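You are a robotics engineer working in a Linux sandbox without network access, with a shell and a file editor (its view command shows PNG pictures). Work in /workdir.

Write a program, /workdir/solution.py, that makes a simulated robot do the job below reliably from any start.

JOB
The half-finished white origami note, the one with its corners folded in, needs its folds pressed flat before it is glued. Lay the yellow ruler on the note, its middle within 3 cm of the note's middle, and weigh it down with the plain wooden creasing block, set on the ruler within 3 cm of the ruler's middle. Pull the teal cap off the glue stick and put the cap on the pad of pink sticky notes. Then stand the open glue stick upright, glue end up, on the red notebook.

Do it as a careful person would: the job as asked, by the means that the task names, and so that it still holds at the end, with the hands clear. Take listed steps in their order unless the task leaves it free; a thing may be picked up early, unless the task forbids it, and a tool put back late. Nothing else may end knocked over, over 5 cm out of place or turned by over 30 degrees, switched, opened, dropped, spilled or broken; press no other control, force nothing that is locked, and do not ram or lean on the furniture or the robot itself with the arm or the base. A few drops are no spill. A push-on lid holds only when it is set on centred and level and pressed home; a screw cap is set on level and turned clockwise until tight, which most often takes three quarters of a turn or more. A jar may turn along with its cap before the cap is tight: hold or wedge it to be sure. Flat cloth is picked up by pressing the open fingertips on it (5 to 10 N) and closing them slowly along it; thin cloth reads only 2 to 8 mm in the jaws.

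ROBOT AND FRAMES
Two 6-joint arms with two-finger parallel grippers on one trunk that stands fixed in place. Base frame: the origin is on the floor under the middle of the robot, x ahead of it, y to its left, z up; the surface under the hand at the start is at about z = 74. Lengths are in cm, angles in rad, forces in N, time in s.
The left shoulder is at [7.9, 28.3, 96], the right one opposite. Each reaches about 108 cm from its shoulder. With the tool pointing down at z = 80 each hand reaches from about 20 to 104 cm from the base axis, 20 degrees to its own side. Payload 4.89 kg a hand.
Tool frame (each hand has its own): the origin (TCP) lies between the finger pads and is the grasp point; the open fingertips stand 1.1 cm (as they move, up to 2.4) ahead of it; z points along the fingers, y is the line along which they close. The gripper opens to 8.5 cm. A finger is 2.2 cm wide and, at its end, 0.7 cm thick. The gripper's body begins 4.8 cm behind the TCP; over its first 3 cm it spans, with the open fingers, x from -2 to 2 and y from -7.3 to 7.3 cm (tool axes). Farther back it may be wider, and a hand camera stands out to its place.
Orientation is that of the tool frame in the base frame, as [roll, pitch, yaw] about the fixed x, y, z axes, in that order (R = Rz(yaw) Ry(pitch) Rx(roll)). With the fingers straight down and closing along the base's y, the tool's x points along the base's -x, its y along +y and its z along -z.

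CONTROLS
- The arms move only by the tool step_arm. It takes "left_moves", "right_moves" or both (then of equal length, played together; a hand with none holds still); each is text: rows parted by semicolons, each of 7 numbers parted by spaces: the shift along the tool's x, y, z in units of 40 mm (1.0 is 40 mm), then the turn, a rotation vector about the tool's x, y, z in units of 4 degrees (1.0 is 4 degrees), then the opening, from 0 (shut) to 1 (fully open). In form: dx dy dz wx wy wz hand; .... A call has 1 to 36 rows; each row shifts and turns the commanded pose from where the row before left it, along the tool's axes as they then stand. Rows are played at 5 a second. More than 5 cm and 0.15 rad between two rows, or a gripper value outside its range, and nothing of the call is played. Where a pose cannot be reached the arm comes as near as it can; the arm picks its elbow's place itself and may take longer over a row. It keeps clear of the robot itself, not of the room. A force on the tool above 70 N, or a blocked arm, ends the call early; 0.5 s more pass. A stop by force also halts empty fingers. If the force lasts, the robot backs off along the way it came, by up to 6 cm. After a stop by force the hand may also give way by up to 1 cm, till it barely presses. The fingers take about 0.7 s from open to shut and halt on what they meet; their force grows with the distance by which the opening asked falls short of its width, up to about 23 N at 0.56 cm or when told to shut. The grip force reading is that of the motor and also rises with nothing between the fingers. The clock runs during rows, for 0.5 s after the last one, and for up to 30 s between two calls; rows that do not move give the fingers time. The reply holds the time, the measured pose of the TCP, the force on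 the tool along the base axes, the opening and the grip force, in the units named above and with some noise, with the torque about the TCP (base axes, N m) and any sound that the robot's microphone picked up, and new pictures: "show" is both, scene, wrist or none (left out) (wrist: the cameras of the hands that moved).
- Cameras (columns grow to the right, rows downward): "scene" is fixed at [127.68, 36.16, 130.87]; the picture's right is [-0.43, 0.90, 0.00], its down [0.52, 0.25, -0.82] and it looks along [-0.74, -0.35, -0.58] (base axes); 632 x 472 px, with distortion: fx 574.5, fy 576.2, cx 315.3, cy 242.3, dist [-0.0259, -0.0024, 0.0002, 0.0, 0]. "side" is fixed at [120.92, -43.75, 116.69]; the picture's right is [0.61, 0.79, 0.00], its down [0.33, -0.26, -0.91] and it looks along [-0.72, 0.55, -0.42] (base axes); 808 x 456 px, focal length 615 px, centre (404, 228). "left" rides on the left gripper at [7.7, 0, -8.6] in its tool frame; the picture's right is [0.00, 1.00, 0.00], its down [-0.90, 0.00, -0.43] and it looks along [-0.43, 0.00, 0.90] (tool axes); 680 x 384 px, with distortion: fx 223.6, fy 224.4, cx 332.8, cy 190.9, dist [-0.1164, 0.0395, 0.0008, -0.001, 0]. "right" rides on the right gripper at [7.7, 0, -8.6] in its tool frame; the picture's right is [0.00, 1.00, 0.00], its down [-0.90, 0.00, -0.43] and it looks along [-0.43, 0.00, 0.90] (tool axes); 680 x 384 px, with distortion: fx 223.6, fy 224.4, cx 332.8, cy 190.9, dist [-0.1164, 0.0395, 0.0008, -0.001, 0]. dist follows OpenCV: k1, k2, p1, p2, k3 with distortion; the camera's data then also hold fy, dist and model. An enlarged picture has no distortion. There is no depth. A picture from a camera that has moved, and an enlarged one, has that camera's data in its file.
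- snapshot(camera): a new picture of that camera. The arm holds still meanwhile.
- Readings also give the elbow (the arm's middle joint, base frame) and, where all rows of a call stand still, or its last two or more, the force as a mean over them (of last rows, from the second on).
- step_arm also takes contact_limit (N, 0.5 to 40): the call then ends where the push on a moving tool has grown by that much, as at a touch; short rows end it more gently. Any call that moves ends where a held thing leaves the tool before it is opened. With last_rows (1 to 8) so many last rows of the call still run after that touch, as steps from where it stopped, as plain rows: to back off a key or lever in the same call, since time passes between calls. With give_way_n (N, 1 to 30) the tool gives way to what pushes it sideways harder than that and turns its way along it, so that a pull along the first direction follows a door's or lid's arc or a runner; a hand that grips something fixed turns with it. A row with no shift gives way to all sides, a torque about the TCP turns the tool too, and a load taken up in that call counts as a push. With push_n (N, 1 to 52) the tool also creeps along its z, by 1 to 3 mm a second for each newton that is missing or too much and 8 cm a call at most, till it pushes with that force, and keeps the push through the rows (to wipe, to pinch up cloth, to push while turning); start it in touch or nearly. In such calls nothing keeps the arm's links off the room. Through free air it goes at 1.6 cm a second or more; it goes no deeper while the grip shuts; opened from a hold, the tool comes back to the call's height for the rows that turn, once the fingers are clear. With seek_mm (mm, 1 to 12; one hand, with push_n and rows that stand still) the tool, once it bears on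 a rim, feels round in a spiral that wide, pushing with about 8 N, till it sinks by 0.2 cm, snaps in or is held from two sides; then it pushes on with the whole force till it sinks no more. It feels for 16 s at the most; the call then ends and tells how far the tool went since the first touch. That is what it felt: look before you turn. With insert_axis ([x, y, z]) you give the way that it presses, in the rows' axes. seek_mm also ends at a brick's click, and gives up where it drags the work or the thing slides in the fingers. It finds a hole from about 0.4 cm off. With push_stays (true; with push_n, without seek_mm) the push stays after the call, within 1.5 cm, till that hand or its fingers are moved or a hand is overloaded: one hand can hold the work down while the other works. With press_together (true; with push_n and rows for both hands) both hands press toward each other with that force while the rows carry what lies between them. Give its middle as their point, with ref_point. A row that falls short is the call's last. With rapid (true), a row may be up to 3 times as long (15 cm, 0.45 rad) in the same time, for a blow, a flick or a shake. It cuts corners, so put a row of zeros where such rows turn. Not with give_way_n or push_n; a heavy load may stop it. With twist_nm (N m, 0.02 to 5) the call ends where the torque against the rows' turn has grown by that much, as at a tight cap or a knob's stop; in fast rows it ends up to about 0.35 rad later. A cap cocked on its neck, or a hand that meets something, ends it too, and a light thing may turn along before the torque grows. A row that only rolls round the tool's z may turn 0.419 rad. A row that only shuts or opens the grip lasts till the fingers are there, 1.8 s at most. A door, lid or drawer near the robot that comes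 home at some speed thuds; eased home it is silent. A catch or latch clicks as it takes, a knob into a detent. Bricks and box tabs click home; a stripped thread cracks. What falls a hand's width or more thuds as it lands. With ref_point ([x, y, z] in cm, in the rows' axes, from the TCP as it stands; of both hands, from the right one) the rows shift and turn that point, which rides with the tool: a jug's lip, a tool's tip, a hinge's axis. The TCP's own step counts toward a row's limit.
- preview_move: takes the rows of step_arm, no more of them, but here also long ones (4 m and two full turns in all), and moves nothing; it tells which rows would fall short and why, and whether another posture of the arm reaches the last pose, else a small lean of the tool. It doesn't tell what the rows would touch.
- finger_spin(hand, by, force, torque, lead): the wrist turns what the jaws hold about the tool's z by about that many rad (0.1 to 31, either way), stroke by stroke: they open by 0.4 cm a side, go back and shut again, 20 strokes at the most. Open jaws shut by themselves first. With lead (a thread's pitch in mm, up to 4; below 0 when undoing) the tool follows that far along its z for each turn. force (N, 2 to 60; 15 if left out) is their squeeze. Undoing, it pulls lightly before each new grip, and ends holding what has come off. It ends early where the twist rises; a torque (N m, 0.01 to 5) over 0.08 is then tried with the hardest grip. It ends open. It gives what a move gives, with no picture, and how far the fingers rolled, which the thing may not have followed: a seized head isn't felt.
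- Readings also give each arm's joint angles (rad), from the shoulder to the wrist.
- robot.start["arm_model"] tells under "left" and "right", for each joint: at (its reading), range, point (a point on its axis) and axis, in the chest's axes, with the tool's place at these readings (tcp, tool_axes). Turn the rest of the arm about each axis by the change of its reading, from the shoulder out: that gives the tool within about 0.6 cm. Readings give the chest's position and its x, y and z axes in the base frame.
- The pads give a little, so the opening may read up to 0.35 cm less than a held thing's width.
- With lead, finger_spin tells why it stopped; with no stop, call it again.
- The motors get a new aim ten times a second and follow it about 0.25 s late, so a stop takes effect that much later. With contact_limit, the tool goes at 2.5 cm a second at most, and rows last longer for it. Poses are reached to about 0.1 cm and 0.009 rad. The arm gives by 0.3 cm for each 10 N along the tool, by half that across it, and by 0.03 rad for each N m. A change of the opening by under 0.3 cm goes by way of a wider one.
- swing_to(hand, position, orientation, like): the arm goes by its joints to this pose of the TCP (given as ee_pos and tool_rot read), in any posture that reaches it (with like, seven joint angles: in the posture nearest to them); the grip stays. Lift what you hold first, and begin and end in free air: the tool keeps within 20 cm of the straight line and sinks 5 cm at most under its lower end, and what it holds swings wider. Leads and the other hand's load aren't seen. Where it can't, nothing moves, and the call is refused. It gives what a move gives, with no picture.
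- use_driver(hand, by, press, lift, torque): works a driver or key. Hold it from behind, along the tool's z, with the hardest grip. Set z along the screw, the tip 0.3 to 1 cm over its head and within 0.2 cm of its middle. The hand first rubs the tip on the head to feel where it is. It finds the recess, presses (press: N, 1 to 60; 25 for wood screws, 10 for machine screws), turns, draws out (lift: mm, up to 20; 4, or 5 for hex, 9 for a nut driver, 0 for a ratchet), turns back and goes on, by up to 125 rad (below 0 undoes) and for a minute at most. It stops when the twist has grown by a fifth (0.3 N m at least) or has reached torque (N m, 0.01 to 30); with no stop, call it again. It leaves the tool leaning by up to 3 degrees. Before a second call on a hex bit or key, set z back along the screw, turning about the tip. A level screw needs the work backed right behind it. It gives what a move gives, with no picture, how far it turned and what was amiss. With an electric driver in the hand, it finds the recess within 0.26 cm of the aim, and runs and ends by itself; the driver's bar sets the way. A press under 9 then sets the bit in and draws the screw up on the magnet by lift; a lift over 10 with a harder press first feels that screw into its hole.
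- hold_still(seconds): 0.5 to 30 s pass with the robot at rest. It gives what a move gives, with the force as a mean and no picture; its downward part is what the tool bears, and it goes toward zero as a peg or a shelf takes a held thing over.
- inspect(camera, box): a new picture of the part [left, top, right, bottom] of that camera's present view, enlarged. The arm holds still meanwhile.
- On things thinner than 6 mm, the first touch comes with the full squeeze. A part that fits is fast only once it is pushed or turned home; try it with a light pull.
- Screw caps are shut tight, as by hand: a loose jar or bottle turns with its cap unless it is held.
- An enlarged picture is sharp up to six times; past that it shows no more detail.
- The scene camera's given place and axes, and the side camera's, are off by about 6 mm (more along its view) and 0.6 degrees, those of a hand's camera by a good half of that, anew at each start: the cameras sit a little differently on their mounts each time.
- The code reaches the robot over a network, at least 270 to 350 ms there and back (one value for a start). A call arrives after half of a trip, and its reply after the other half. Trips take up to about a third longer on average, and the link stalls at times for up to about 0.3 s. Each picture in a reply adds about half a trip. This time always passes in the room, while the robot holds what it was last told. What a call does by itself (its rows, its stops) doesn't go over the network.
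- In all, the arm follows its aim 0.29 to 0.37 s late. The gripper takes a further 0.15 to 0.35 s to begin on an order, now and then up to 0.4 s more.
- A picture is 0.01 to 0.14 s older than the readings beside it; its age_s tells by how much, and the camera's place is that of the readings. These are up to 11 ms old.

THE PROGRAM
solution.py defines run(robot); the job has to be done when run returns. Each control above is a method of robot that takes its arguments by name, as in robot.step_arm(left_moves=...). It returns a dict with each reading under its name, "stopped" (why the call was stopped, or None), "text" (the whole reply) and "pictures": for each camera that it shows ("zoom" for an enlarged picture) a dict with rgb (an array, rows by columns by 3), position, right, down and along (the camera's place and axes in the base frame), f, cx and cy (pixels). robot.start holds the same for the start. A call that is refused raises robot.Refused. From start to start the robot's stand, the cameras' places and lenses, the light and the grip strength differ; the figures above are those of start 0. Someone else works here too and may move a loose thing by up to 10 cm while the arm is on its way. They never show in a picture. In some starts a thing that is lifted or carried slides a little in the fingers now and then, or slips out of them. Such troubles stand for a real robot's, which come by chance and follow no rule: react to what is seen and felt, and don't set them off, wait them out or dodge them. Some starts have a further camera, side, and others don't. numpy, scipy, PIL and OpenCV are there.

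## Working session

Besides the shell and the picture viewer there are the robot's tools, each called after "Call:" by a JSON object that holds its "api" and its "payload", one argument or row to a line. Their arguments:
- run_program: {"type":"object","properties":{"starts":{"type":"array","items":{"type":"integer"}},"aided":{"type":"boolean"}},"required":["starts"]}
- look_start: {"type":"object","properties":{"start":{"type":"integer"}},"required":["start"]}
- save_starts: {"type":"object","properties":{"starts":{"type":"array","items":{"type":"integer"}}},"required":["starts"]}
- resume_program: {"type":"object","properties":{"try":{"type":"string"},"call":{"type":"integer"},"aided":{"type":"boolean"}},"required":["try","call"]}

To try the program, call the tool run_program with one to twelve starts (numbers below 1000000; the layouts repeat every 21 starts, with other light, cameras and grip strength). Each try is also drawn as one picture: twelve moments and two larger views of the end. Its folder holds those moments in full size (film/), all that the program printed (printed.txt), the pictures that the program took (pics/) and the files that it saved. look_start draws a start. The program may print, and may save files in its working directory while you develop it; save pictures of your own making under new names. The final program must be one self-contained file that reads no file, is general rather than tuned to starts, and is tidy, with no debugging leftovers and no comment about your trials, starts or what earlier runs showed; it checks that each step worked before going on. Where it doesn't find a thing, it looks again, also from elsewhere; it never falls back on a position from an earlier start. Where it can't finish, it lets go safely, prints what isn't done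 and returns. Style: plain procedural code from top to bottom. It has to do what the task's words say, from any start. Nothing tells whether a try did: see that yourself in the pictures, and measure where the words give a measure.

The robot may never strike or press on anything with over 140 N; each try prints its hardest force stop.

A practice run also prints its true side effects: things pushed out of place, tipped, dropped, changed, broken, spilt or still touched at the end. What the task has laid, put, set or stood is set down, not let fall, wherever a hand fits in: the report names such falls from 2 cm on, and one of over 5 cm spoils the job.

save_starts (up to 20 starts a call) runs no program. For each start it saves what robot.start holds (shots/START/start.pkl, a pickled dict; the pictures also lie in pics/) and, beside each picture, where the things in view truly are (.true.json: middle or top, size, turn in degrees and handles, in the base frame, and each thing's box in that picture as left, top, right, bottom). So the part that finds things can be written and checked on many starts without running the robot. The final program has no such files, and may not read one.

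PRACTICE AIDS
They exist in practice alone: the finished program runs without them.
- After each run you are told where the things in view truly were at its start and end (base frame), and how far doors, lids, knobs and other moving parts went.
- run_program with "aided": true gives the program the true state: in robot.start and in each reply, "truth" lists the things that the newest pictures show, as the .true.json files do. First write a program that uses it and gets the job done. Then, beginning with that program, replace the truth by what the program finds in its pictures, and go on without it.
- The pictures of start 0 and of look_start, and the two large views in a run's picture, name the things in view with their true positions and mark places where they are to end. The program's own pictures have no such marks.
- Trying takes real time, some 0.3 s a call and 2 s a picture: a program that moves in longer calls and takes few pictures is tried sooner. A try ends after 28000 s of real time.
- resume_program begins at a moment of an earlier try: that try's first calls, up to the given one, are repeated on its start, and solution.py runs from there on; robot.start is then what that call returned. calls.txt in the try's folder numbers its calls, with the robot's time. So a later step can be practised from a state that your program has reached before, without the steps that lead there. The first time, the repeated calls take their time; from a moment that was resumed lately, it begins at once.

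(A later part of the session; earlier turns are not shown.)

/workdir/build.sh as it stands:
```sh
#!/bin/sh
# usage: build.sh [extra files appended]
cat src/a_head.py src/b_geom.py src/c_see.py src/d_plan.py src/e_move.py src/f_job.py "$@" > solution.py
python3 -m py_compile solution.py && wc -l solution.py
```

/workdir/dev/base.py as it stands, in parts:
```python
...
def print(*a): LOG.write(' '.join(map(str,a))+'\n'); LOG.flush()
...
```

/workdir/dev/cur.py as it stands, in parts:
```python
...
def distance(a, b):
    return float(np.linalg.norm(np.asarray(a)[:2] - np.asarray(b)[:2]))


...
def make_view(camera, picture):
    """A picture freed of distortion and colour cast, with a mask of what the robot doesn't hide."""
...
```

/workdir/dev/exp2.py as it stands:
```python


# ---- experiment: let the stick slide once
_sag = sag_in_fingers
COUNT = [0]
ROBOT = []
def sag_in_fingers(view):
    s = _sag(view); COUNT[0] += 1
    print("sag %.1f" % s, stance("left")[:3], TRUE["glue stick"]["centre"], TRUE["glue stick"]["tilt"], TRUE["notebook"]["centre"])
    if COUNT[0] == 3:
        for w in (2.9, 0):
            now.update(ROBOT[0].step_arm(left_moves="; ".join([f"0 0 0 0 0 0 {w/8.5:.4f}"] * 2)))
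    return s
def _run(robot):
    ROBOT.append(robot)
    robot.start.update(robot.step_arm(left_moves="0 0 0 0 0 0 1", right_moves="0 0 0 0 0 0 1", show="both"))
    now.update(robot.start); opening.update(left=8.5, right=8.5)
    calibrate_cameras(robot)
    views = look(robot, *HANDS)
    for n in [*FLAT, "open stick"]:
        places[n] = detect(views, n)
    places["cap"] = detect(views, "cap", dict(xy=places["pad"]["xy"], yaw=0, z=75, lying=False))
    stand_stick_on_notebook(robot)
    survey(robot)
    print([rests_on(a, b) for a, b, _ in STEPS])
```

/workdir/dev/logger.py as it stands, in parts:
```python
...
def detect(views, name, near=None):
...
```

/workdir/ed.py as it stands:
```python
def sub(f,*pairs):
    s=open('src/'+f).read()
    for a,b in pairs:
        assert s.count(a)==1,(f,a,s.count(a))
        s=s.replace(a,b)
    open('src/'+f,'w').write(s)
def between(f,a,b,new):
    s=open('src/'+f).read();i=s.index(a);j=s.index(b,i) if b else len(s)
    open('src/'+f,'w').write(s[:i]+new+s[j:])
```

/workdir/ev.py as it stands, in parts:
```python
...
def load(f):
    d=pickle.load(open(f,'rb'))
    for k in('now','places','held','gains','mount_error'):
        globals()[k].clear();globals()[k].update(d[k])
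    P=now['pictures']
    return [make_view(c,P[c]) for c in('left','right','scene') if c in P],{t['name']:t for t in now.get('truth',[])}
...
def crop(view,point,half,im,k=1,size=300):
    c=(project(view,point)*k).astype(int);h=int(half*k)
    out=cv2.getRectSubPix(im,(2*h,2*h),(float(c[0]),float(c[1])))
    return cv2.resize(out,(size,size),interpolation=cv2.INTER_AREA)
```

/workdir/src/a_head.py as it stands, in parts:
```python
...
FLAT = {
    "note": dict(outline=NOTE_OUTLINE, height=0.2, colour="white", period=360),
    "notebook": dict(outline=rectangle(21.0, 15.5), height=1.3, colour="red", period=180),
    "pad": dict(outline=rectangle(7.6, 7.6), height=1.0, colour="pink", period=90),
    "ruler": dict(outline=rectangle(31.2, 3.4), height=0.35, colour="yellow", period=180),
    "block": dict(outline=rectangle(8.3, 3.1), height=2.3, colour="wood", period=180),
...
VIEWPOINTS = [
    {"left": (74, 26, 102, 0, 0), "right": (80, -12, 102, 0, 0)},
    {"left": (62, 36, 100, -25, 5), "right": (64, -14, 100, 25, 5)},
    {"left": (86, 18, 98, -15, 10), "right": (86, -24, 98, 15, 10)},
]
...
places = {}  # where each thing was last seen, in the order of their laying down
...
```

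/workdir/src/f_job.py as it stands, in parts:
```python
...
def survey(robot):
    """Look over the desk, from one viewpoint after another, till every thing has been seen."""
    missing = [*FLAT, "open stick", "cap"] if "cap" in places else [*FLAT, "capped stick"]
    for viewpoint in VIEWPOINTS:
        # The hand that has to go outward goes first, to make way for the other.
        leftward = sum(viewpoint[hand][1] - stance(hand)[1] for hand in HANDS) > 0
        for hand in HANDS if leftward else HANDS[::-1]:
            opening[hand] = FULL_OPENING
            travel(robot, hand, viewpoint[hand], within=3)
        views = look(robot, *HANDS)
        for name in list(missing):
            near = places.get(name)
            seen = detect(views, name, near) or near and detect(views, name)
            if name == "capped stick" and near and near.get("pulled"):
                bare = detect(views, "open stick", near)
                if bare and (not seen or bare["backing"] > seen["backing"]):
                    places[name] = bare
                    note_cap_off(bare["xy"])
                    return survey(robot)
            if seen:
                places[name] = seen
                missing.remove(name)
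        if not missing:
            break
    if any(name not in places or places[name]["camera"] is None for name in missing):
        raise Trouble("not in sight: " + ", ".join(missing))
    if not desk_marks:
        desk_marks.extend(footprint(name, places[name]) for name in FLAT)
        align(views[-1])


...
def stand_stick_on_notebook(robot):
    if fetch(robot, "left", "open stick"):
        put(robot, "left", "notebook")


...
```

Call:
{"api": "resume_program", "payload": {
  "try": "031_start71",
  "call": 160,
  "aided": true
}}

```text
start 71: the program crashed; ended at 596 s after 3 calls; force stops 0; side effects: note was pushed out of place; ruler was dropped, not set down; ruler was let fall 7 cm into its place; picture: runs/036_start71/film.png
truly, at the start (base frame, cm): ruler middle [65.5, 23.9, 74.1], turned -90.0 degrees; folded note middle [82.1, -17.0, 74.4]; creasing block middle [80.0, 7.0, 75.2], turned -90.0 degrees; glue stick middle [93.0, 5.0, 78.5], turned -90.0 degrees; notebook middle [87.0, 23.0, 74.6], turned -90.0 degrees; origami square middle [70.5, 62.0, 74.0]
truly, at the end (base frame, cm): ruler middle [80.2, -19.3, 74.5], turned -50.0 degrees; folded note middle [77.0, -20.7, 75.0]; creasing block middle [82.4, -17.7, 75.7], turned -52.0 degrees; glue stick middle [81.5, 6.5, 78.5], turned -121.0 degrees; notebook middle [87.0, 23.0, 74.6], turned -90.0 degrees; glue stick cap middle [99.7, -8.5, 76.5], turned 169.0 degrees; sticky notes middle [100.0, -8.0, 74.5], turned -90.0 degrees; pencil middle [107.9, -31.1, 82.7], turned -89.0 degrees; colored pencil middle [107.9, -31.9, 82.6], turned -90.0 degrees; colored pencil middle [107.9, -32.7, 82.7], turned -91.0 degrees; pencil pot middle [106.0, -31.9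, 78.8], turned -90.0 degrees; hole punch lever middle [109.8, 35.0, 79.5], turned to -0.0 degrees (shut 0.0, open 27.0)
truly, parts that move: hole punch lever turns from 0 (shut) to 27 (open) degrees: -0 at the start, -0 to -0 on the way, -0 at the end; crayon case lid turns from 0 (shut) to 115 (open) degrees: -0 at the start, -0 to -0 on the way, -0 at the end
Traceback (most recent call last):
  File "solution.py", line 1242, in run
    _run(Proxy(robot))
    ~~~~^^^^^^^^^^^^^^
  File "solution.py", line 1265, in _run
    places[n] = detect(views, n)
                ~~~~~~^^^^^^^^^^
  File "solution.py", line 1223, in detect
    t0 = time.process_time(); p = _detect(views, name, near); t = TRUE.get(TNAME[name])
                                  ~~~~~~~^^^^^^^^^^^^^^^^^^^
  File "solution.py", line 555, in detect
    by_view = [sorted(sightings(view, name, near), key=lambda place: -place["score"]) for view in views]
                      ~~~~~~~~~^^^^^^^^^^^^^^^^^^
  File "solution.py", line 541, in sightings
    place = refine(view, name, guess)
  File "solution.py", line 424, in refine
    pixel, place = project(view, at(place["xy"], place["z"])), settled(name, place)
                                                               ~~~~~~~^^^^^^^^^^^^^
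  File "solution.py", line 235, in settled
    return dict(place, z=support_z(name, place["xy"]))
                         ~~~~~~~~~^^^^^^^^^^^^^^^^^^^
  File "solution.py", line 229, in support_z
    if other in FLAT and depth_inside(other, xy) > 0], default=DESK_Z)
                         ~~~~~~~~~~~~^^^^^^^^^^^
  File "solution.py", line 213, in depth_inside
    return cv2.pointPolygonTest(footprint(name, places[name]), (float(xy[0]), float(xy[1])), True)
                                ~~~~~~~~~^^^^^^^^^^^^^^^^^^^^
  File "solution.py", line 187, in footprint
    return (turned(FLAT[name]["outline"], place["yaw"]) + place["xy"]).astype(np.float32)
                                          ~~~~~^^^^^^^
TypeError: 'NoneType' object is not subscriptable
```

```bash
cd /workdir && tail -28 runs/031_start75/calls.txt | sed 's/ s step_arm//' | tr '\n' ';'
```

```text
91 305.8;92 310.2;93 312.4;94 315.0;95 316.2;96 341.2;97 343.0;98 346.0;99 347.6;100 348.8;101 349.9;102 354.8;103 356.0;104 360.5;105 365.1;106 366.2;107 371.5;108 373.6;109 375.9;110 379.6;111 380.8;112 386.0;113 388.8;114 391.4;115 393.0;116 396.0;117 399.3;118 400.4;
```

Call:
{"api": "resume_program", "payload": {
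  "try": "031_start75",
  "call": 94,
  "aided": true
}}

```text
start 75: the program crashed; ended at 368 s after 19 calls; force stops 0; side effects: none; picture: runs/037_start75/film.png
truly, at the start (base frame, cm): ruler middle [60.5, 18.9, 74.1], turned -90.0 degrees; folded note middle [77.1, -22.0, 74.4]; creasing block middle [75.0, 2.0, 75.2], turned -90.0 degrees; glue stick middle [88.0, 0.0, 78.5], turned -90.0 degrees; notebook middle [82.0, 18.0, 74.6], turned -90.0 degrees; glue stick cap middle [88.0, 0.0, 82.2], turned -90.0 degrees; origami square middle [65.5, 57.0, 74.0]
truly, at the end (base frame, cm): ruler middle [76.3, -21.9, 74.2], turned -59.0 degrees; folded note middle [77.1, -22.0, 74.1]; creasing block middle [75.9, -21.9, 75.6], turned -59.0 degrees; glue stick middle [87.9, 0.0, 78.5], turned -90.0 degrees; notebook middle [82.0, 18.0, 74.6], turned -90.0 degrees; embosser lever middle [104.4, 44.4, 78.8], turned to -0.0 degrees (shut 0.0, open 18.0); hole punch lever middle [104.8, 30.0, 79.5], turned to -0.0 degrees (shut 0.0, open 27.0); star embosser middle [104.0, 44.5, 75.7], turned -98.0 degrees; hole punch middle [103.7, 29.9, 76.2], turned -84.0 degrees; pencil sharpener crank middle [104.0, 55.1, 79.1], turned to 0.0 degrees (shut 0.0, open 360.0); pencil sharpener middle [104.0, 61.0, 79.4], turned -90.0 degrees; shavings drawer middle [103.1, 61.0, 75.8], slid to 0.0 (shut 0.0, open 5.0); origami square middle [83.0, 58.5, 74.0]; origami square middle [65.5, 57.0, 74.0]; index card middle [74.0, -71.5, 74.0]; crayon case lid middle [127.9, 10.0, 78.1], turned to -0.0 degrees (shut 0.0, open 115.0)
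truly, parts that move: hole punch lever turns from 0 (shut) to 27 (open) degrees: -0 at the start, -0 to -0 on the way, -0 at the end; embosser lever turns from 0 (shut) to 18 (open) degrees: -0 at the start, -0 to -0 on the way, -0 at the end; crayon case lid turns from 0 (shut) to 115 (open) degrees: -0 at the start, -0 to -0 on the way, -0 at the end; pencil sharpener crank turns from 0 (shut) to 360 (open) degrees: 0 at the start, 0 to 0 on the way, 0 at the end; shavings drawer slides from 0 (shut) to 50 (open) mm: 0 at the start, 0 to 0 on the way, 0 at the end
Traceback (most recent call last):
  File "solution.py", line 1242, in run
    _run(Proxy(robot))
    ~~~~^^^^^^^^^^^^^^
  File "solution.py", line 1267, in _run
    stand_stick_on_notebook(robot)
    ~~~~~~~~~~~~~~~~~~~~~~~^^^^^^^
  File "solution.py", line 1154, in stand_stick_on_notebook
    if fetch(robot, "left", "open stick"):
       ~~~~~^^^^^^^^^^^^^^^^^^^^^^^^^^^^^
  File "solution.py", line 1114, in fetch
    take(robot, taker, name)
    ~~~~^^^^^^^^^^^^^^^^^^^^
  File "solution.py", line 1235, in g
    log("CALL", n, *[x for x in a[1:]]); return f(*a, **k)
                                                ~^^^^^^^^^
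  File "solution.py", line 893, in take
    pose = aim_at(robot, hand, name)
  File "solution.py", line 874, in aim_at
    raise Trouble(f"no steady sight of the {name}")
<run_path>.Trouble: no steady sight of the open stick
```

```bash
cd /workdir && grep "open stick\|^  " runs/037_start75/log.txt | cut -c1-140 | head -32
```

```text
  1 t314.8 L1 [ 74.01  26.14 101.87  -0.03   0.11] w8.50 F[-0.4, 0.2, 0.3] R1 [ 79.9  -12.15 101.71  -0.09   0.29] w8.49 F[-0.9, -0.8, -0.1]
  2 t316.8 L1 [ 74.01  26.14 101.87  -0.03   0.11] w8.50 F[0.5, -0.1, -0.2] R1 [ 79.9  -12.15 101.72  -0.09   0.29] w8.49 F[0.5, 0.6, 0.2] b
  3 t318.9 L1 [ 74.01  26.14 101.87  -0.03   0.11] w8.50 F[0.2, -0.3, -0.4] R1 [ 79.9  -12.15 101.72  -0.09   0.29] w8.49 F[0.8, 0.0, 0.3] b
DET 3 open stick glob [101.02  33.12] z74.0 yaw 15  left s0.66 b0.59 TRUE [87.9  0.  78.5] yaw -90.0 tilt 0 err 35.63 0.7s
CALL take left open stick
  4 t338.5 R10 [ 59.98 -45.02 102.41  -0.02   0.23] w8.49 F[0.0, 0.5, -0.9]   
  5 t340.3 L2 [ 73.99  26.12 101.89  -0.03   0.11] w7.03 F[0.0, -0.5, 0.2]   
  6 t343.2 L10 [ 91.6   39.81  95.18 -34.75  44.69] w7.03 F[-0.1, -0.3, 0.2]   
  7 t344.6 L2 [ 91.88  39.61  87.55 -35.29  45.21] w7.03 F[0.0, -0.5, -0.5]   
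  8 t345.7 L1 [ 91.63  39.72  87.95 -34.7   45.32] w7.03 F[-0.1, 0.2, 0.2]   
  9 t346.9 L1 [ 91.62  39.69  87.92 -34.7   45.32] w7.03 F[0.1, 0.1, -0.2] both  
DET 9 open stick near [101.3  33.6] z74.0 yaw 2  scene s0.62 b0.34 TRUE [87.9  0.  78.5] yaw -90.0 tilt 0 err 36.18 0.5s
  10 t350.0 L2 [ 95.17  37.63  83.59 -35.21  44.69] w7.03 F[-0.3, 0.6, -0.1]   
  11 t351.2 L1 [ 95.17  37.63  83.59 -35.21  44.69] w7.03 F[0.7, 0.2, 0.0] both  
DET 11 open stick near [101.28  33.57] z74.0 yaw 3  scene s0.62 b0.34 TRUE [87.9  0.  78.5] yaw -90.0 tilt 0 err 36.14 0.6s
  12 t353.4 L1 [ 95.17  37.63  83.59 -35.21  44.69] w7.03 F[0.1, 0.7, -0.8] both  
DET 12 open stick near [102.02  34.  ] z74.0 yaw -7  left s0.41 b0.55 TRUE [87.9  0.  78.5] yaw -90.0 tilt 0 err 36.81 0.6s
  13 t355.9 L1 [ 96.25  38.11  83.74 -34.95  44.98] w7.03 F[0.2, -0.1, -0.4]   
  14 t357.2 L1 [ 96.26  38.12  83.75 -34.95  44.98] w7.03 F[0.3, -0.3, 0.0] both  
DET 14 open stick near [101.29  33.6 ] z74.0 yaw 3  scene s0.62 b0.34 TRUE [87.9  0.  78.5] yaw -90.0 tilt 0 err 36.17 0.6s
  15 t359.6 L1 [ 95.41  37.77  83.71 -34.95  44.98] w7.03 F[0.4, 0.2, 0.1]   
  16 t360.7 L1 [ 95.41  37.78  83.69 -34.95  44.98] w7.03 F[-0.4, 0.4, 0.1] both  
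DET 16 open stick near [101.26  33.61] z74.0 yaw 1  scene s0.62 b0.34 TRUE [87.9  0.  78.5] yaw -90.0 tilt 0 err 36.16 0.6s
  17 t362.9 L1 [ 95.41  37.78  83.69 -34.95  44.98] w7.03 F[0.5, -0.2, 0.0] both  
DET 17 open stick near [101.27  33.68] z74.0 yaw 3  scene s0.62 b0.34 TRUE [87.9  0.  78.5] yaw -90.0 tilt 0 err 36.24 0.7s
  18 t365.1 L1 [ 95.41  37.78  83.69 -34.95  44.98] w7.03 F[-0.3, 0.3, -0.2] both  
DET 18 open stick near [101.29  33.64] z74.0 yaw 4  scene s0.63 b0.34 TRUE [87.9  0.  78.5] yaw -90.0 tilt 0 err 36.21 0.5s
  19 t367.2 L1 [ 95.41  37.78  83.69 -34.95  44.98] w7.03 F[-0.2, -0.4, 0.5] both  
DET 19 open stick near [101.3   33.58] z74.0 yaw 2  scene s0.63 b0.35 TRUE [87.9  0.  78.5] yaw -90.0 tilt 0 err 36.16 0.6s
  File "solution.py", line 1242, in run
    _run(Proxy(robot))
    ~~~~^^^^^^^^^^^^^^
```

```bash
cd /workdir && cat > /tmp/e.py <<'EOF'
from ed import *
sub("f_job.py", ('''    for viewpoint in VIEWPOINTS:
        # The hand''', '''    earlier_views = []
    for viewpoint in VIEWPOINTS:
        # The hand'''),
('''            seen = detect(views, name, near) or near and detect(views, name)
''', '''            seen = detect(views, name, near)
            if not seen and viewpoint is VIEWPOINTS[-1]:
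                seen = detect(earlier_views + views, name)
'''),
('''        if not missing:
            break
''', '''        if not missing:
            break
        earlier_views += views[:2]
'''))
EOF
PYTHONPATH=. python3 /tmp/e.py && python3 - <<'EOF'
s=open('dev/exp2.py').read()
s=s.replace('for n in [*FLAT, "open stick"]:','for n in FLAT:').replace('    stand_stick_on_notebook(robot)','    places["open stick"] = detect(views, "open stick", dict(xy=np.array([88., 0]), yaw=0, z=74, lying=False))\n    stand_stick_on_notebook(robot)')
open('dev/exp2.py','w').write(s)
EOF
./build.sh dev/logger.py dev/exp2.py
```

```text
1274 solution.py
```

Call:
{"api": "resume_program", "payload": {
  "try": "031_start75",
  "call": 94,
  "aided": true
}}

```text
start 75: the program crashed; ended at 319 s after 3 calls; force stops 0; side effects: none; picture: runs/038_start75/film.png
truly, at the start (base frame, cm): ruler middle [60.5, 18.9, 74.1], turned -90.0 degrees; folded note middle [77.1, -22.0, 74.4]; creasing block middle [75.0, 2.0, 75.2], turned -90.0 degrees; glue stick middle [88.0, 0.0, 78.5], turned -90.0 degrees; notebook middle [82.0, 18.0, 74.6], turned -90.0 degrees; glue stick cap middle [88.0, 0.0, 82.2], turned -90.0 degrees; origami square middle [65.5, 57.0, 74.0]
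truly, at the end (base frame, cm): ruler middle [76.3, -21.9, 74.2], turned -59.0 degrees; folded note middle [77.1, -22.0, 74.1]; creasing block middle [75.9, -21.9, 75.6], turned -59.0 degrees; glue stick middle [87.9, 0.0, 78.5], turned -90.0 degrees; notebook middle [82.0, 18.0, 74.6], turned -90.0 degrees; glue stick cap middle [95.1, -13.0, 76.5], turned -160.0 degrees; sticky notes middle [95.0, -13.0, 74.5], turned -90.0 degrees; hole punch lever middle [104.8, 30.0, 79.5], turned to -0.0 degrees (shut 0.0, open 27.0); pencil middle [102.9, -36.1, 82.7], turned -89.0 degrees; colored pencil middle [102.9, -37.7, 82.7], turned -91.0 degrees; pencil pot middle [101.0, -36.9, 78.8], turned -90.0 degrees; hole punch middle [103.7, 29.9, 76.2], turned -84.0 degrees; embosser lever middle [104.4, 44.4, 78.8], turned to -0.0 degrees (shut 0.0, open 18.0); origami square middle [65.5, 57.0, 74.0]; origami square middle [83.0, 58.5, 74.0]; star embosser middle [104.0, 44.5, 75.7], turned -98.0 degrees
truly, parts that move: hole punch lever turns from 0 (shut) to 27 (open) degrees: -0 at the start, -0 to -0 on the way, -0 at the end; embosser lever turns from 0 (shut) to 18 (open) degrees: -0 at the start, -0 to -0 on the way, -0 at the end
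Traceback (most recent call last):
  File "solution.py", line 1246, in run
    _run(Proxy(robot))
    ~~~~^^^^^^^^^^^^^^
  File "solution.py", line 1270, in _run
    places["cap"] = detect(views, "cap", dict(xy=places["pad"]["xy"], yaw=0, z=75, lying=False))
                    ~~~~~~^^^^^^^^^^^^^^^^^^^^^^^^^^^^^^^^^^^^^^^^^^^^^^^^^^^^^^^^^^^^^^^^^^^^^^
  File "solution.py", line 1227, in detect
    t0 = time.process_time(); p = _detect(views, name, near); t = TRUE.get(TNAME[name])
                                  ~~~~~~~^^^^^^^^^^^^^^^^^^^
  File "solution.py", line 555, in detect
    by_view = [sorted(sightings(view, name, near), key=lambda place: -place["score"]) for view in views]
                      ~~~~~~~~~^^^^^^^^^^^^^^^^^^
  File "solution.py", line 540, in sightings
    for guess in (flat_guesses if name in FLAT else round_guesses)(view, name, near):
                 ~~~~~~~~~~~~~~~~~~~~~~~~~~~~~~~~~~~~~~~~~~~~~~~~~^^^^^^^^^^^^^^^^^^
  File "solution.py", line 525, in round_guesses
    standing.append(dict(xy=near["xy"], yaw=0.0, z=support_z(name, near["xy"]), lying=False))
                                                   ~~~~~~~~~^^^^^^^^^^^^^^^^^^
  File "solution.py", line 229, in support_z
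    if other in FLAT and depth_inside(other, xy) > 0], default=DESK_Z)
                         ~~~~~~~~~~~~^^^^^^^^^^^
  File "solution.py", line 213, in depth_inside
    return cv2.pointPolygonTest(footprint(name, places[name]), (float(xy[0]), float(xy[1])), True)
                                ~~~~~~~~~^^^^^^^^^^^^^^^^^^^^
  File "solution.py", line 187, in footprint
    return (turned(FLAT[name]["outline"], place["yaw"]) + place["xy"]).astype(np.float32)
                                          ~~~~~^^^^^^^
TypeError: 'NoneType' object is not subscriptable
```

```bash
cd /workdir && grep "DET 3" runs/037_start75/log.txt runs/038_start75/log.txt | cut -c6-150; python3 - <<'EOF'
import pickle
from PIL import Image
P=pickle.load(open('runs/038_start75/look003.pkl','rb'))
print(P['gains'])
P=P['now']['pictures']
W=Image.new('RGB',(1020,300))
W.paste(Image.fromarray(P['left']['rgb']).crop((20,40,360,340)),(0,0));W.paste(Image.fromarray(P['right']['rgb']).crop((180,20,520,320)),(340,0));W.paste(Image.fromarray(P['scene']['rgb']).resize((340,254)),(680,0));W.save('v.png')
EOF
```

```text
037_start75/log.txt:DET 3 note glob [ 76.6 -22.4] z74.0 yaw 121  right s0.61 b1.22 TRUE [ 76.64 -22.27  74.1 ] yaw None tilt None err 0.14 6.6s
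037_start75/log.txt:DET 3 notebook glob [81.68 17.55] z74.0 yaw 0  left s0.79 b1.76 TRUE [82.  18.  74.6] yaw -90.0 tilt 0 err 0.55 2.6s
037_start75/log.txt:DET 3 pad glob [ 95.2  -13.21] z74.0 yaw 1  right s0.67 b1.09 TRUE [ 95.  -13.   74.5] yaw -90.0 tilt 0 err 0.29 0.9s
037_start75/log.txt:DET 3 ruler glob [ 76.04 -21.93] z74.2 yaw 121  right s0.53 b0.91 TRUE [ 76.3 -21.9  74.2] yaw -59.0 tilt 0 err 0.26 3.3s
037_start75/log.txt:DET 3 block glob [ 76.9  -21.99] z74.5 yaw 120  scene s0.77 b0.69 TRUE [ 75.9 -21.9  75.6] yaw -59.0 tilt 0 err 1.00 1.4s
037_start75/log.txt:DET 3 open stick glob [101.02  33.12] z74.0 yaw 15  left s0.66 b0.59 TRUE [87.9  0.  78.5] yaw -90.0 tilt 0 err 35.63 0.7s
037_start75/log.txt:DET 3 cap near [ 94.65 -12.91] z75.0 yaw 12  right s0.56 b0.80 TRUE [ 95.1 -13.   76.5] yaw -160.0 tilt 0 err 0.46 0.3s
038_start75/log.txt:DET 3 note glob [ 76.59 -22.38] z74.0 yaw 121  right s0.59 b1.21 TRUE [ 76.64 -22.27  74.1 ] yaw None tilt None err 0.12 6.1s
038_start75/log.txt:DET 3 notebook glob [81.63 18.35] z74.0 yaw 0  left s0.78 b1.21 TRUE [82.  18.  74.6] yaw -90.0 tilt 0 err 0.51 2.5s
038_start75/log.txt:DET 3 pad glob [ 95.24 -13.21] z74.0 yaw 1  right s0.67 b1.12 TRUE [ 95.  -13.   74.5] yaw -90.0 tilt 0 err 0.32 0.8s
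038_start75/log.txt:DET 3 ruler glob [ 76.11 -22.1 ] z74.2 yaw 120  left s0.57 b0.59 TRUE [ 76.3 -21.9  74.2] yaw -59.0 tilt 0 err 0.28 3.2s
038_start75/log.txt:DET 3 block glob None TRUE [ 75.9 -21.9  75.6] yaw -59.0 tilt 0 1.2s
{'left': array([1.0229725 , 1.0092541 , 0.96935934], dtype=float32), 'right': array([1.0043437, 1.005    , 0.9941007], dtype=float32), 'scene': array([1.0112197, 1.005    , 0.98     ], dtype=float32)}
```

View /workdir/v.png

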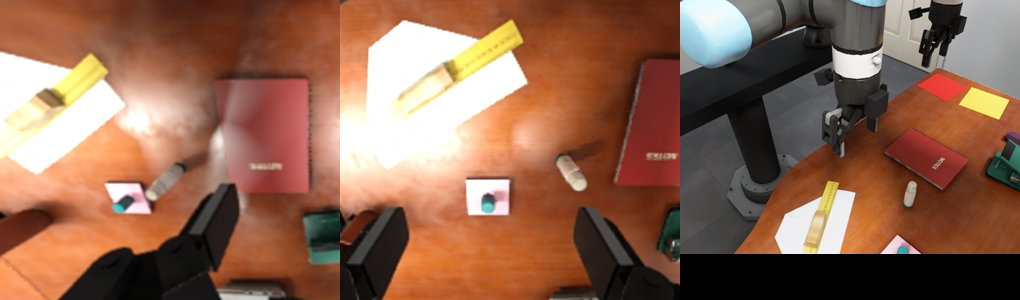

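```bash
cd /workdir && ./build.sh >/dev/null && cp solution.py dev/cur.py && cat > cmp3.py <<'EOF'
import os; os.environ['OMP_NUM_THREADS']='1'; os.environ['OPENBLAS_NUM_THREADS']='1'
import sys,glob,pickle,numpy as np,cv2,multiprocessing as mp,copy
cv2.setNumThreads(1)
sys.path.insert(0,'dev')
import final_v4 as A, cur as B
def job(f):
    d=pickle.load(open(f,'rb')); out=[]
    P=d['now']['pictures']; T={t['name']:t for t in d['now'].get('truth',[])}
    if 'creasing block' not in T or 'ruler' not in T or d['held'] or 'left' not in P or 'right' not in P or len(d['gains'])<3: return out
    if not d['places']:
        d['places']={'note':dict(xy=np.array([76.6,-22.3]),yaw=121,z=74.),'ruler':dict(xy=np.array([76.3,-21.9]),yaw=121,z=74.2,slope=0),'block':dict(xy=np.array([75.9,-21.9]),yaw=121,z=74.55)}
    for n,tn in(('block','creasing block'),('ruler','ruler')):
        row=[n,f]
        for S in (A,B):
            for k in('now','places','held','gains','mount_error'):
                getattr(S,k).clear(); getattr(S,k).update(copy.deepcopy(d[k]))
            for p in S.places.values(): p.setdefault('slope',0)
            views=[S.make_view(k,P[k]) for k in('left','right','scene')]
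            p=S.detect(views,n,S.places[n])
            row+=[round(S.distance(p['xy'],np.array(T[tn]['centre'][:2])),2),round(p['backing'],2)] if p else [99,0]
        out.append(row)
    return out
if __name__=='__main__':
    fs=['runs/038_start75/look003.pkl','runs/037_start75/look003.pkl']
    for r in sorted(glob.glob('runs/01[1-9]*')+glob.glob('runs/02[06]*')+glob.glob('runs/035*')):
        fs+=[f for f in sorted(glob.glob(r+'/look*.pkl')) if os.path.getsize(f)>2.2e6][2:][-1:]
    with mp.Pool() as p: R=[x for r in p.map(job,fs,1) for x in r]
    for r in R[:4]: print(r)
    for n in('block','ruler'):
        e=np.array([r[2:] for r in R if r[0]==n],float)
        print(n,len(e),'err',np.percentile(e[:,[0,2]],[50,90,100],axis=0).T.round(2).tolist(),'backing',np.percentile(e[:,[1,3]],[0,10,50],axis=0).T.round(2).tolist())
EOF
(nohup python3 cmp3.py > cmp.out 2>&1 &) ; sleep 5; for i in $(seq 56); do [ -s cmp.out ] && break; sleep 10; done; tail -8 cmp.out
```

```text
['block', 'runs/038_start75/look003.pkl', 0.53, 0.85, 0.75, 0.76]
['ruler', 'runs/038_start75/look003.pkl', 0.21, 1.12, 0.24, 1.17]
['block', 'runs/037_start75/look003.pkl', 0.37, 1.1, 0.46, 0.93]
['ruler', 'runs/037_start75/look003.pkl', 0.18, 1.18, 0.18, 1.25]
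block 32 err [[0.29, 0.47, 1.07], [0.32, 0.58, 1.23]] backing [[0.71, 0.88, 1.5], [0.49, 0.77, 1.47]]
ruler 32 err [[0.26, 0.53, 75.08], [0.25, 0.51, 75.13]] backing [[0.36, 1.12, 1.34], [0.36, 1.08, 1.35]]
```

```bash
cd /workdir; ls; ls dev src; cat build.sh; cat dev/exp2.py; wc -l solution.py; cmp solution.py dev/cur.py && echo same
```

```text
__pycache__
build.sh
cam.py
cmp.out
cmp.py
cmp2.py
cmp3.py
data.py
dev
ed.py
ev.py
evalp.py
kin.py
m_left.png
m_right.png
m_scene.png
m_side.png
mont.py
pics
reg.py
runs
sheet.png
sheet.py
shots
slides.py
solution.py
src
start0
t1.py
t2.py
t3.py
t4.py
t5.py
t6.py
truth.py
v.png
v2.png
wb.py
dev:
base.py
clear.py
cur.py
cur_burnt.py
e1.py
e2.py
e3.py
exp1.py
exp2.py
faults.py
final_v1.py
final_v2.py
final_v3.py
final_v4.py
logger.py
only_ruler.py
replay_carry.py
resume.py
resume14.py

src:
a_head.py
b_geom.py
c_see.py
d_plan.py
e_move.py
f_job.py
#!/bin/sh
# usage: build.sh [extra files appended]
cat src/a_head.py src/b_geom.py src/c_see.py src/d_plan.py src/e_move.py src/f_job.py "$@" > solution.py
python3 -m py_compile solution.py && wc -l solution.py


# ---- experiment: let the stick slide once
_sag = sag_in_fingers
COUNT = [0]
ROBOT = []
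def sag_in_fingers(view):
    s = _sag(view); COUNT[0] += 1
    print("sag %.1f" % s, stance("left")[:3], TRUE["glue stick"]["centre"], TRUE["glue stick"]["tilt"], TRUE["notebook"]["centre"])
    if COUNT[0] == 3:
        for w in (2.9, 0):
            now.update(ROBOT[0].step_arm(left_moves="; ".join([f"0 0 0 0 0 0 {w/8.5:.4f}"] * 2)))
    return s
def _run(robot):
    ROBOT.append(robot)
    robot.start.update(robot.step_arm(left_moves="0 0 0 0 0 0 1", right_moves="0 0 0 0 0 0 1", show="both"))
    now.update(robot.start); opening.update(left=8.5, right=8.5)
    calibrate_cameras(robot)
    views = look(robot, *HANDS)
    for n in FLAT:
        places[n] = detect(views, n)
    places["cap"] = detect(views, "cap", dict(xy=places["pad"]["xy"], yaw=0, z=75, lying=False))
    places["open stick"] = detect(views, "open stick", dict(xy=np.array([88., 0]), yaw=0, z=74, lying=False))
    stand_stick_on_notebook(robot)
    survey(robot)
    print([rests_on(a, b) for a, b, _ in STEPS])
1191 solution.py
same
```

```bash
cd /workdir; cat src/e_move.py
```

```text
# ---------------------------------------------------------------- moving

def play(robot, hand, rows, **options):
    """Play rows on one arm. Tells whether they ended at a touch."""
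    text = "; ".join(" ".join(f"{value:.4f}" for value in row) for row in rows)
    now.update(robot.step_arm(**{hand + "_moves": text}, **options))
    stopped = now["stopped"] or ""
    slipped = "left the tool" in stopped
    holding = hand in held and opening[hand] == 0 and held[hand]["width"] > 0
    if holding and (slipped or now[hand + "_grip_width"] < held[hand]["width"] - 0.4):
        raise Trouble(f"the {held[hand]['name']} slipped from the fingers")
    touched = "as much as was asked" in stopped
    if stopped and not slipped and not touched:
        raise Trouble(f"the {hand} arm was stopped: {stopped}")
    return touched


def rows_to(hand, pose, step):
    """Rows that lead straight to a pose, at most `step` long and 6 degrees each."""
    start, (tcp, axes) = stance(hand), hand_pose(hand)
    askew = Rotation.from_matrix(tool_axes(*start[3:]).T @ axes).as_rotvec()
    angle = np.linalg.norm(pose[3:] - start[3:]) + np.degrees(np.linalg.norm(askew))
    count = int(max(np.linalg.norm(pose[:3] - tcp) / step, angle / min(6, 3 * step))) + 1
    rows = []
    for share in np.arange(1, count + 1) / count:
        point = start + share * (pose - start)
        next_axes = tool_axes(*point[3:]) @ Rotation.from_rotvec((1 - share) * askew).as_matrix()
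        turn = np.degrees(Rotation.from_matrix(axes.T @ next_axes).as_rotvec())
        rows.append([*(point[:3] - tcp) @ axes / 4, *turn / 4, opening[hand] / FULL_OPENING])
        tcp, axes = point[:3], next_axes
    return rows


def move(robot, hand, pose, step=4.0, touch=None, within=0.2):
    """Go straight to a pose, or till the push has grown by `touch` newtons. Tells whether it touched."""
    options = dict(contact_limit=touch) if touch else {}
    for _ in range(4):
        miss = pose - stance(hand)
        if np.linalg.norm(miss[:3]) < within and np.linalg.norm(miss[3:]) < 1:
            break
        if play(robot, hand, rows_to(hand, pose, step)[:36], **options):
            return True
    if np.linalg.norm((pose - stance(hand))[:3]) > within + 3:
        raise Trouble(f"the {hand} hand can't get to {pose[:3].round()}")
    return False


def travel(robot, hand, pose, within=0.3):
    """Go to a pose, over the top of everything unless it is close by."""
    pose, start = np.array(pose, float), stance(hand)
    if distance(start, pose) > 8 or np.abs(pose - start)[3:].max() > 20:
        for waypoint in (start, pose):
            move(robot, hand, at_height(waypoint, max(waypoint[2], TRAVEL_Z)), within=3)
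    move(robot, hand, pose, within=within)


def set_jaws(robot, hand, *widths):
    """Take the fingers through these openings, one after the other."""
    opening[hand] = widths[-1]
    play(robot, hand, [[0] * 6 + [width / FULL_OPENING] for width in (*widths, widths[-1])])


def look(robot, *hands):
    """Fresh views from these hands and from the scene camera."""
    still = {hand + "_moves": f"0 0 0 0 0 0 {opening[hand] / FULL_OPENING:.4f}" for hand in hands}
    now.update(robot.step_arm(**still, show="both"))
    return [make_view(camera, now["pictures"][camera]) for camera in (*hands, "scene")]


def change_between(name, before, after):
    """How much two sightings of a thing differ in what matters for gripping it."""
    if before.get("lying") != after.get("lying"):
        return np.inf
    period = FLAT[name]["period"] if name in FLAT else 360
    turn = abs(wrap(before["yaw"] - after["yaw"], period)) if before.get("lying", True) else 0
    shift = turned(after["xy"] - before["xy"], -after["yaw"]) * [0.5 if name == "ruler" else 1, 1]
    return max(np.linalg.norm(shift), turn / 10)


def seen_elsewhere(view, name, yaw):
    """Whether the camera of a hand, turned to this yaw, shows a thing clearly, but not between the fingers."""
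    place = places[name]
    found = [] if place.get("lying") else sightings(view, name, place)
    # From this close the ends of long things are out of sight, so mainly their sideways shift counts.
    leeway = {"ruler": (np.inf, 0.6), "block": (3, 2)}.get(name, (2, 2))
    return any(seen["score"] > 0.55 for seen in found) \
        and all(np.any(np.abs(turned(seen["xy"] - place["xy"], -yaw)) > leeway) for seen in found)


def note_hold(hand, name, place):
    """Note how a thing sits in the fingers, which have squared it and drawn it to their middle."""
    pose = stance(hand)
    axes = tool_axes(*pose[3:])
    turn = 90 * round((place["yaw"] - pose[3]) / 90)
    place.update(xy=place["xy"] - (place["xy"] - pose[:2]) @ axes[:2, 1] * axes[:2, 1], yaw=pose[3] + turn)
    held[hand] = dict(name=name, width=now[hand + "_grip_width"], turn=turn,
                      tilt=0 if name == "ruler" else round(pose[4]),
                      base=(at(place["xy"], place["z"]) - pose[:3]) @ axes,
                      parts=[(points - pose[:3]) @ axes for points, _ in body_parts(name, place)])


def close_on(robot, hand, name, place):
    """Shut the fingers gently on a thing."""
    held.pop(hand, None)
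    # Stop halfway to check, since a ruler that has tipped onto its edge would jam in shut fingers.
    for widths in ((4.2, 3.6, 3.0, 2.4), (0,)):
        set_jaws(robot, hand, *[width for width in widths if width < opening[hand]])
        if not (3.0 if name == "ruler" else 1.8) < now[hand + "_grip_width"] < 3.9:
            raise Trouble(f"the fingers missed the {name}")
    note_hold(hand, name, place)


def aim_at(robot, hand, name):
    """Close in on a thing till two looks agree on its place. Gives the pose at which to grip it."""
    stand_off, steady = FAR_LOOK, False
    for _ in range(8):
        way = best_grip(hand, name)
        if way is None:
            raise Trouble(f"the {name} is out of reach")
        pose = aims[hand] = way[1]
        travel(robot, hand, backed(pose, stand_off), within=0.2 if steady else 0.4)
        if steady:
            return pose
        seen = detect(look(robot, hand), name, places[name])
        if seen is None:
            break
        change, places[name] = change_between(name, places[name], seen), seen
        steady = stand_off == CLOSE_LOOK and change < 0.8 and seen["camera"] == hand
        stand_off = FAR_LOOK if change > 2 else CLOSE_LOOK
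        if change > 2:
            move(robot, hand, backed(pose, FAR_LOOK), within=1)
    raise Trouble(f"no steady sight of the {name}")


def skim_surface(robot, hand, deepest):
    """Feel for the surface, and back off by just as much as the fingertips come forward when they shut."""
    move(robot, hand, deepest, step=0.2, touch=3)
    rise = tip_reach(3.4) - tip_reach(opening[hand]) - 0.02
    height = stance(hand)[2] + rise
    for _ in range(4):
        play(robot, hand, [[0, 0, -rise / 4, 0, 0, 0, opening[hand] / FULL_OPENING]])
        if abs(height - stance(hand)[2]) < 0.06:
            break
        rise = np.copysign(0.06, height - stance(hand)[2])


def take(robot, hand, name):
    """Grip a thing, after a last look that it is still between the fingers."""
    travel(robot, other_hand(hand), PARKED[other_hand(hand)], within=3)
    set_jaws(robot, hand, jaw_for(name))
    pose = aim_at(robot, hand, name)
    places[name]["camera"] = None
    if move(robot, hand, backed(pose, 1.0 if name == "ruler" else 0), step=1.0, touch=5):
        raise Trouble(f"the fingers met something beside the {name}")
    if name == "ruler":
        skim_surface(robot, hand, backed(pose, -1.5))
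    if seen_elsewhere(look(robot, hand)[0], name, pose[3]):
        raise Trouble(f"the {name} has been moved")
    close_on(robot, hand, name, places[name])
    del aims[hand]
    taken_up.add(name)


def carry(robot, hand, way):
    """Bring the held thing over a (cost, pose), as low as there is room for."""
    name = held[hand]["name"]
    if way is None:
        raise Trouble(f"there is no place within reach for the {name}")
    start, goal = stance(hand), way[1]
    cloud, bodies = hand_cloud(hand, held[hand]["width"]), obstacles(hand)
    level = max(goal[2] + (1.5 if name == "ruler" else 2.2), min(start[2] + 1.5, goal[2] + 3.5))
    while level < TRAVEL_Z and clearance(
            cloud, np.linspace(at_height(start, level), at_height(goal, level), 20), bodies) < 0.8:
        level += 0.5
    start, goal = at_height(start, level), at_height(goal, level)
    move(robot, hand, start, step=0.7, within=0.4)
    upright_stick = name in STICKS and not places[name]["lying"]
    if name == "block" or upright_stick:
        # These may slide down and stay in the fingers; short stretches keep them from pushing anything far.
        for waypoint in np.linspace(start, goal, int(distance(start, goal) / 2.8) + 2)[:-1]:
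            move(robot, hand, waypoint, step=1.5, within=1)
            sag = sag_in_fingers(look(robot, hand)[0]) if upright_stick else 0
            if sag > 1:
                foot = in_base(stance(hand), held[hand]["base"])
                note_hold(hand, name, dict(places[name], xy=foot[:2], z=foot[2] - sag))
                return carry(robot, hand, (way[0], shifted(way[1], sag * UP)))
    move(robot, hand, goal, step=1.5)


def lower(robot, hand):
    """Lower the hand till what it holds bears on something."""
    if not move(robot, hand, shifted(stance(hand), -12 * UP), step=0.25, touch=3):
        raise Trouble("there is no surface under the hand")


def release(robot, hand):
    """Open the fingers a little and draw them straight back."""
    thing, width = held.pop(hand, None), now[hand + "_grip_width"]
    if thing and thing["name"] in places:
        base = in_base(stance(hand), thing["base"])
        place = dict(places.pop(thing["name"]), xy=base[:2], yaw=stance(hand)[3] + thing["turn"], camera=None)
        places[thing["name"]], let_go_at[thing["name"]] = settled(thing["name"], place), base
    if width > 0.2 and opening[hand] < width - 0.2:
        # Opening wide on paper would drag it along.
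        gaps = (0.6,) if thing and thing["name"] == "ruler" else (0.6, 1.2, 2.0)
        set_jaws(robot, hand, *[min(width + gap, FULL_OPENING) for gap in gaps])
    if stance(hand)[2] < TRAVEL_Z - 5:
        move(robot, hand, backed(stance(hand), 9), step=1.2, within=1)


def set_down(robot, hand):
    lower(robot, hand)
    taken_up.discard(held[hand]["name"])
    release(robot, hand)


def put(robot, hand, target):
    """Carry the held thing to a flat thing, follow that if it has been moved, and set it down there."""
    for _ in range(3):
        carry(robot, hand, best_way(hand, ways_onto(hand, target), held[hand]["width"] + 2, [target, "note"]))
        seen = detect(look(robot, hand), target, places[target])
        if seen is None:
            break
        if target == "ruler":
            # Its ends are hidden from here, so only its sideways shift counts.
            seen = abreast(seen, places[target])
        leeway = 1.3 if seen["camera"] == hand and target != "notebook" else 2.8
        if distance(places[target]["xy"], seen["xy"]) < leeway:
            break
        places[target] = seen
    set_down(robot, hand)


def put_aside(robot, hand, yaws, near=None):
    """Set the held thing down on bare desk where both hands reach it, with the hand at one of these yaws."""
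    carry(robot, hand, best_way(hand, ways_onto_desk(hand, yaws, near), jaw_for(held[hand]["name"])))
    set_down(robot, hand)


def lower_if_laden(robot, hand):
    if opening[hand] == 0:
        set_jaws(robot, hand, 0, 0)
        if now[hand + "_grip_width"] > 0.2:
            lower(robot, hand)


def let_go(robot):
    """After a trouble: set down whatever is still in the fingers and back away from it."""
    failed_grips.extend(aims.values())
    aims.clear()
    for hand in HANDS:
        if hand in held:
            held[hand]["width"] = 0
        for action in (lower_if_laden, release):
            try:
                action(robot, hand)
            except (Trouble, robot.Refused) as trouble:
                print(f"While letting go: {trouble}")
```

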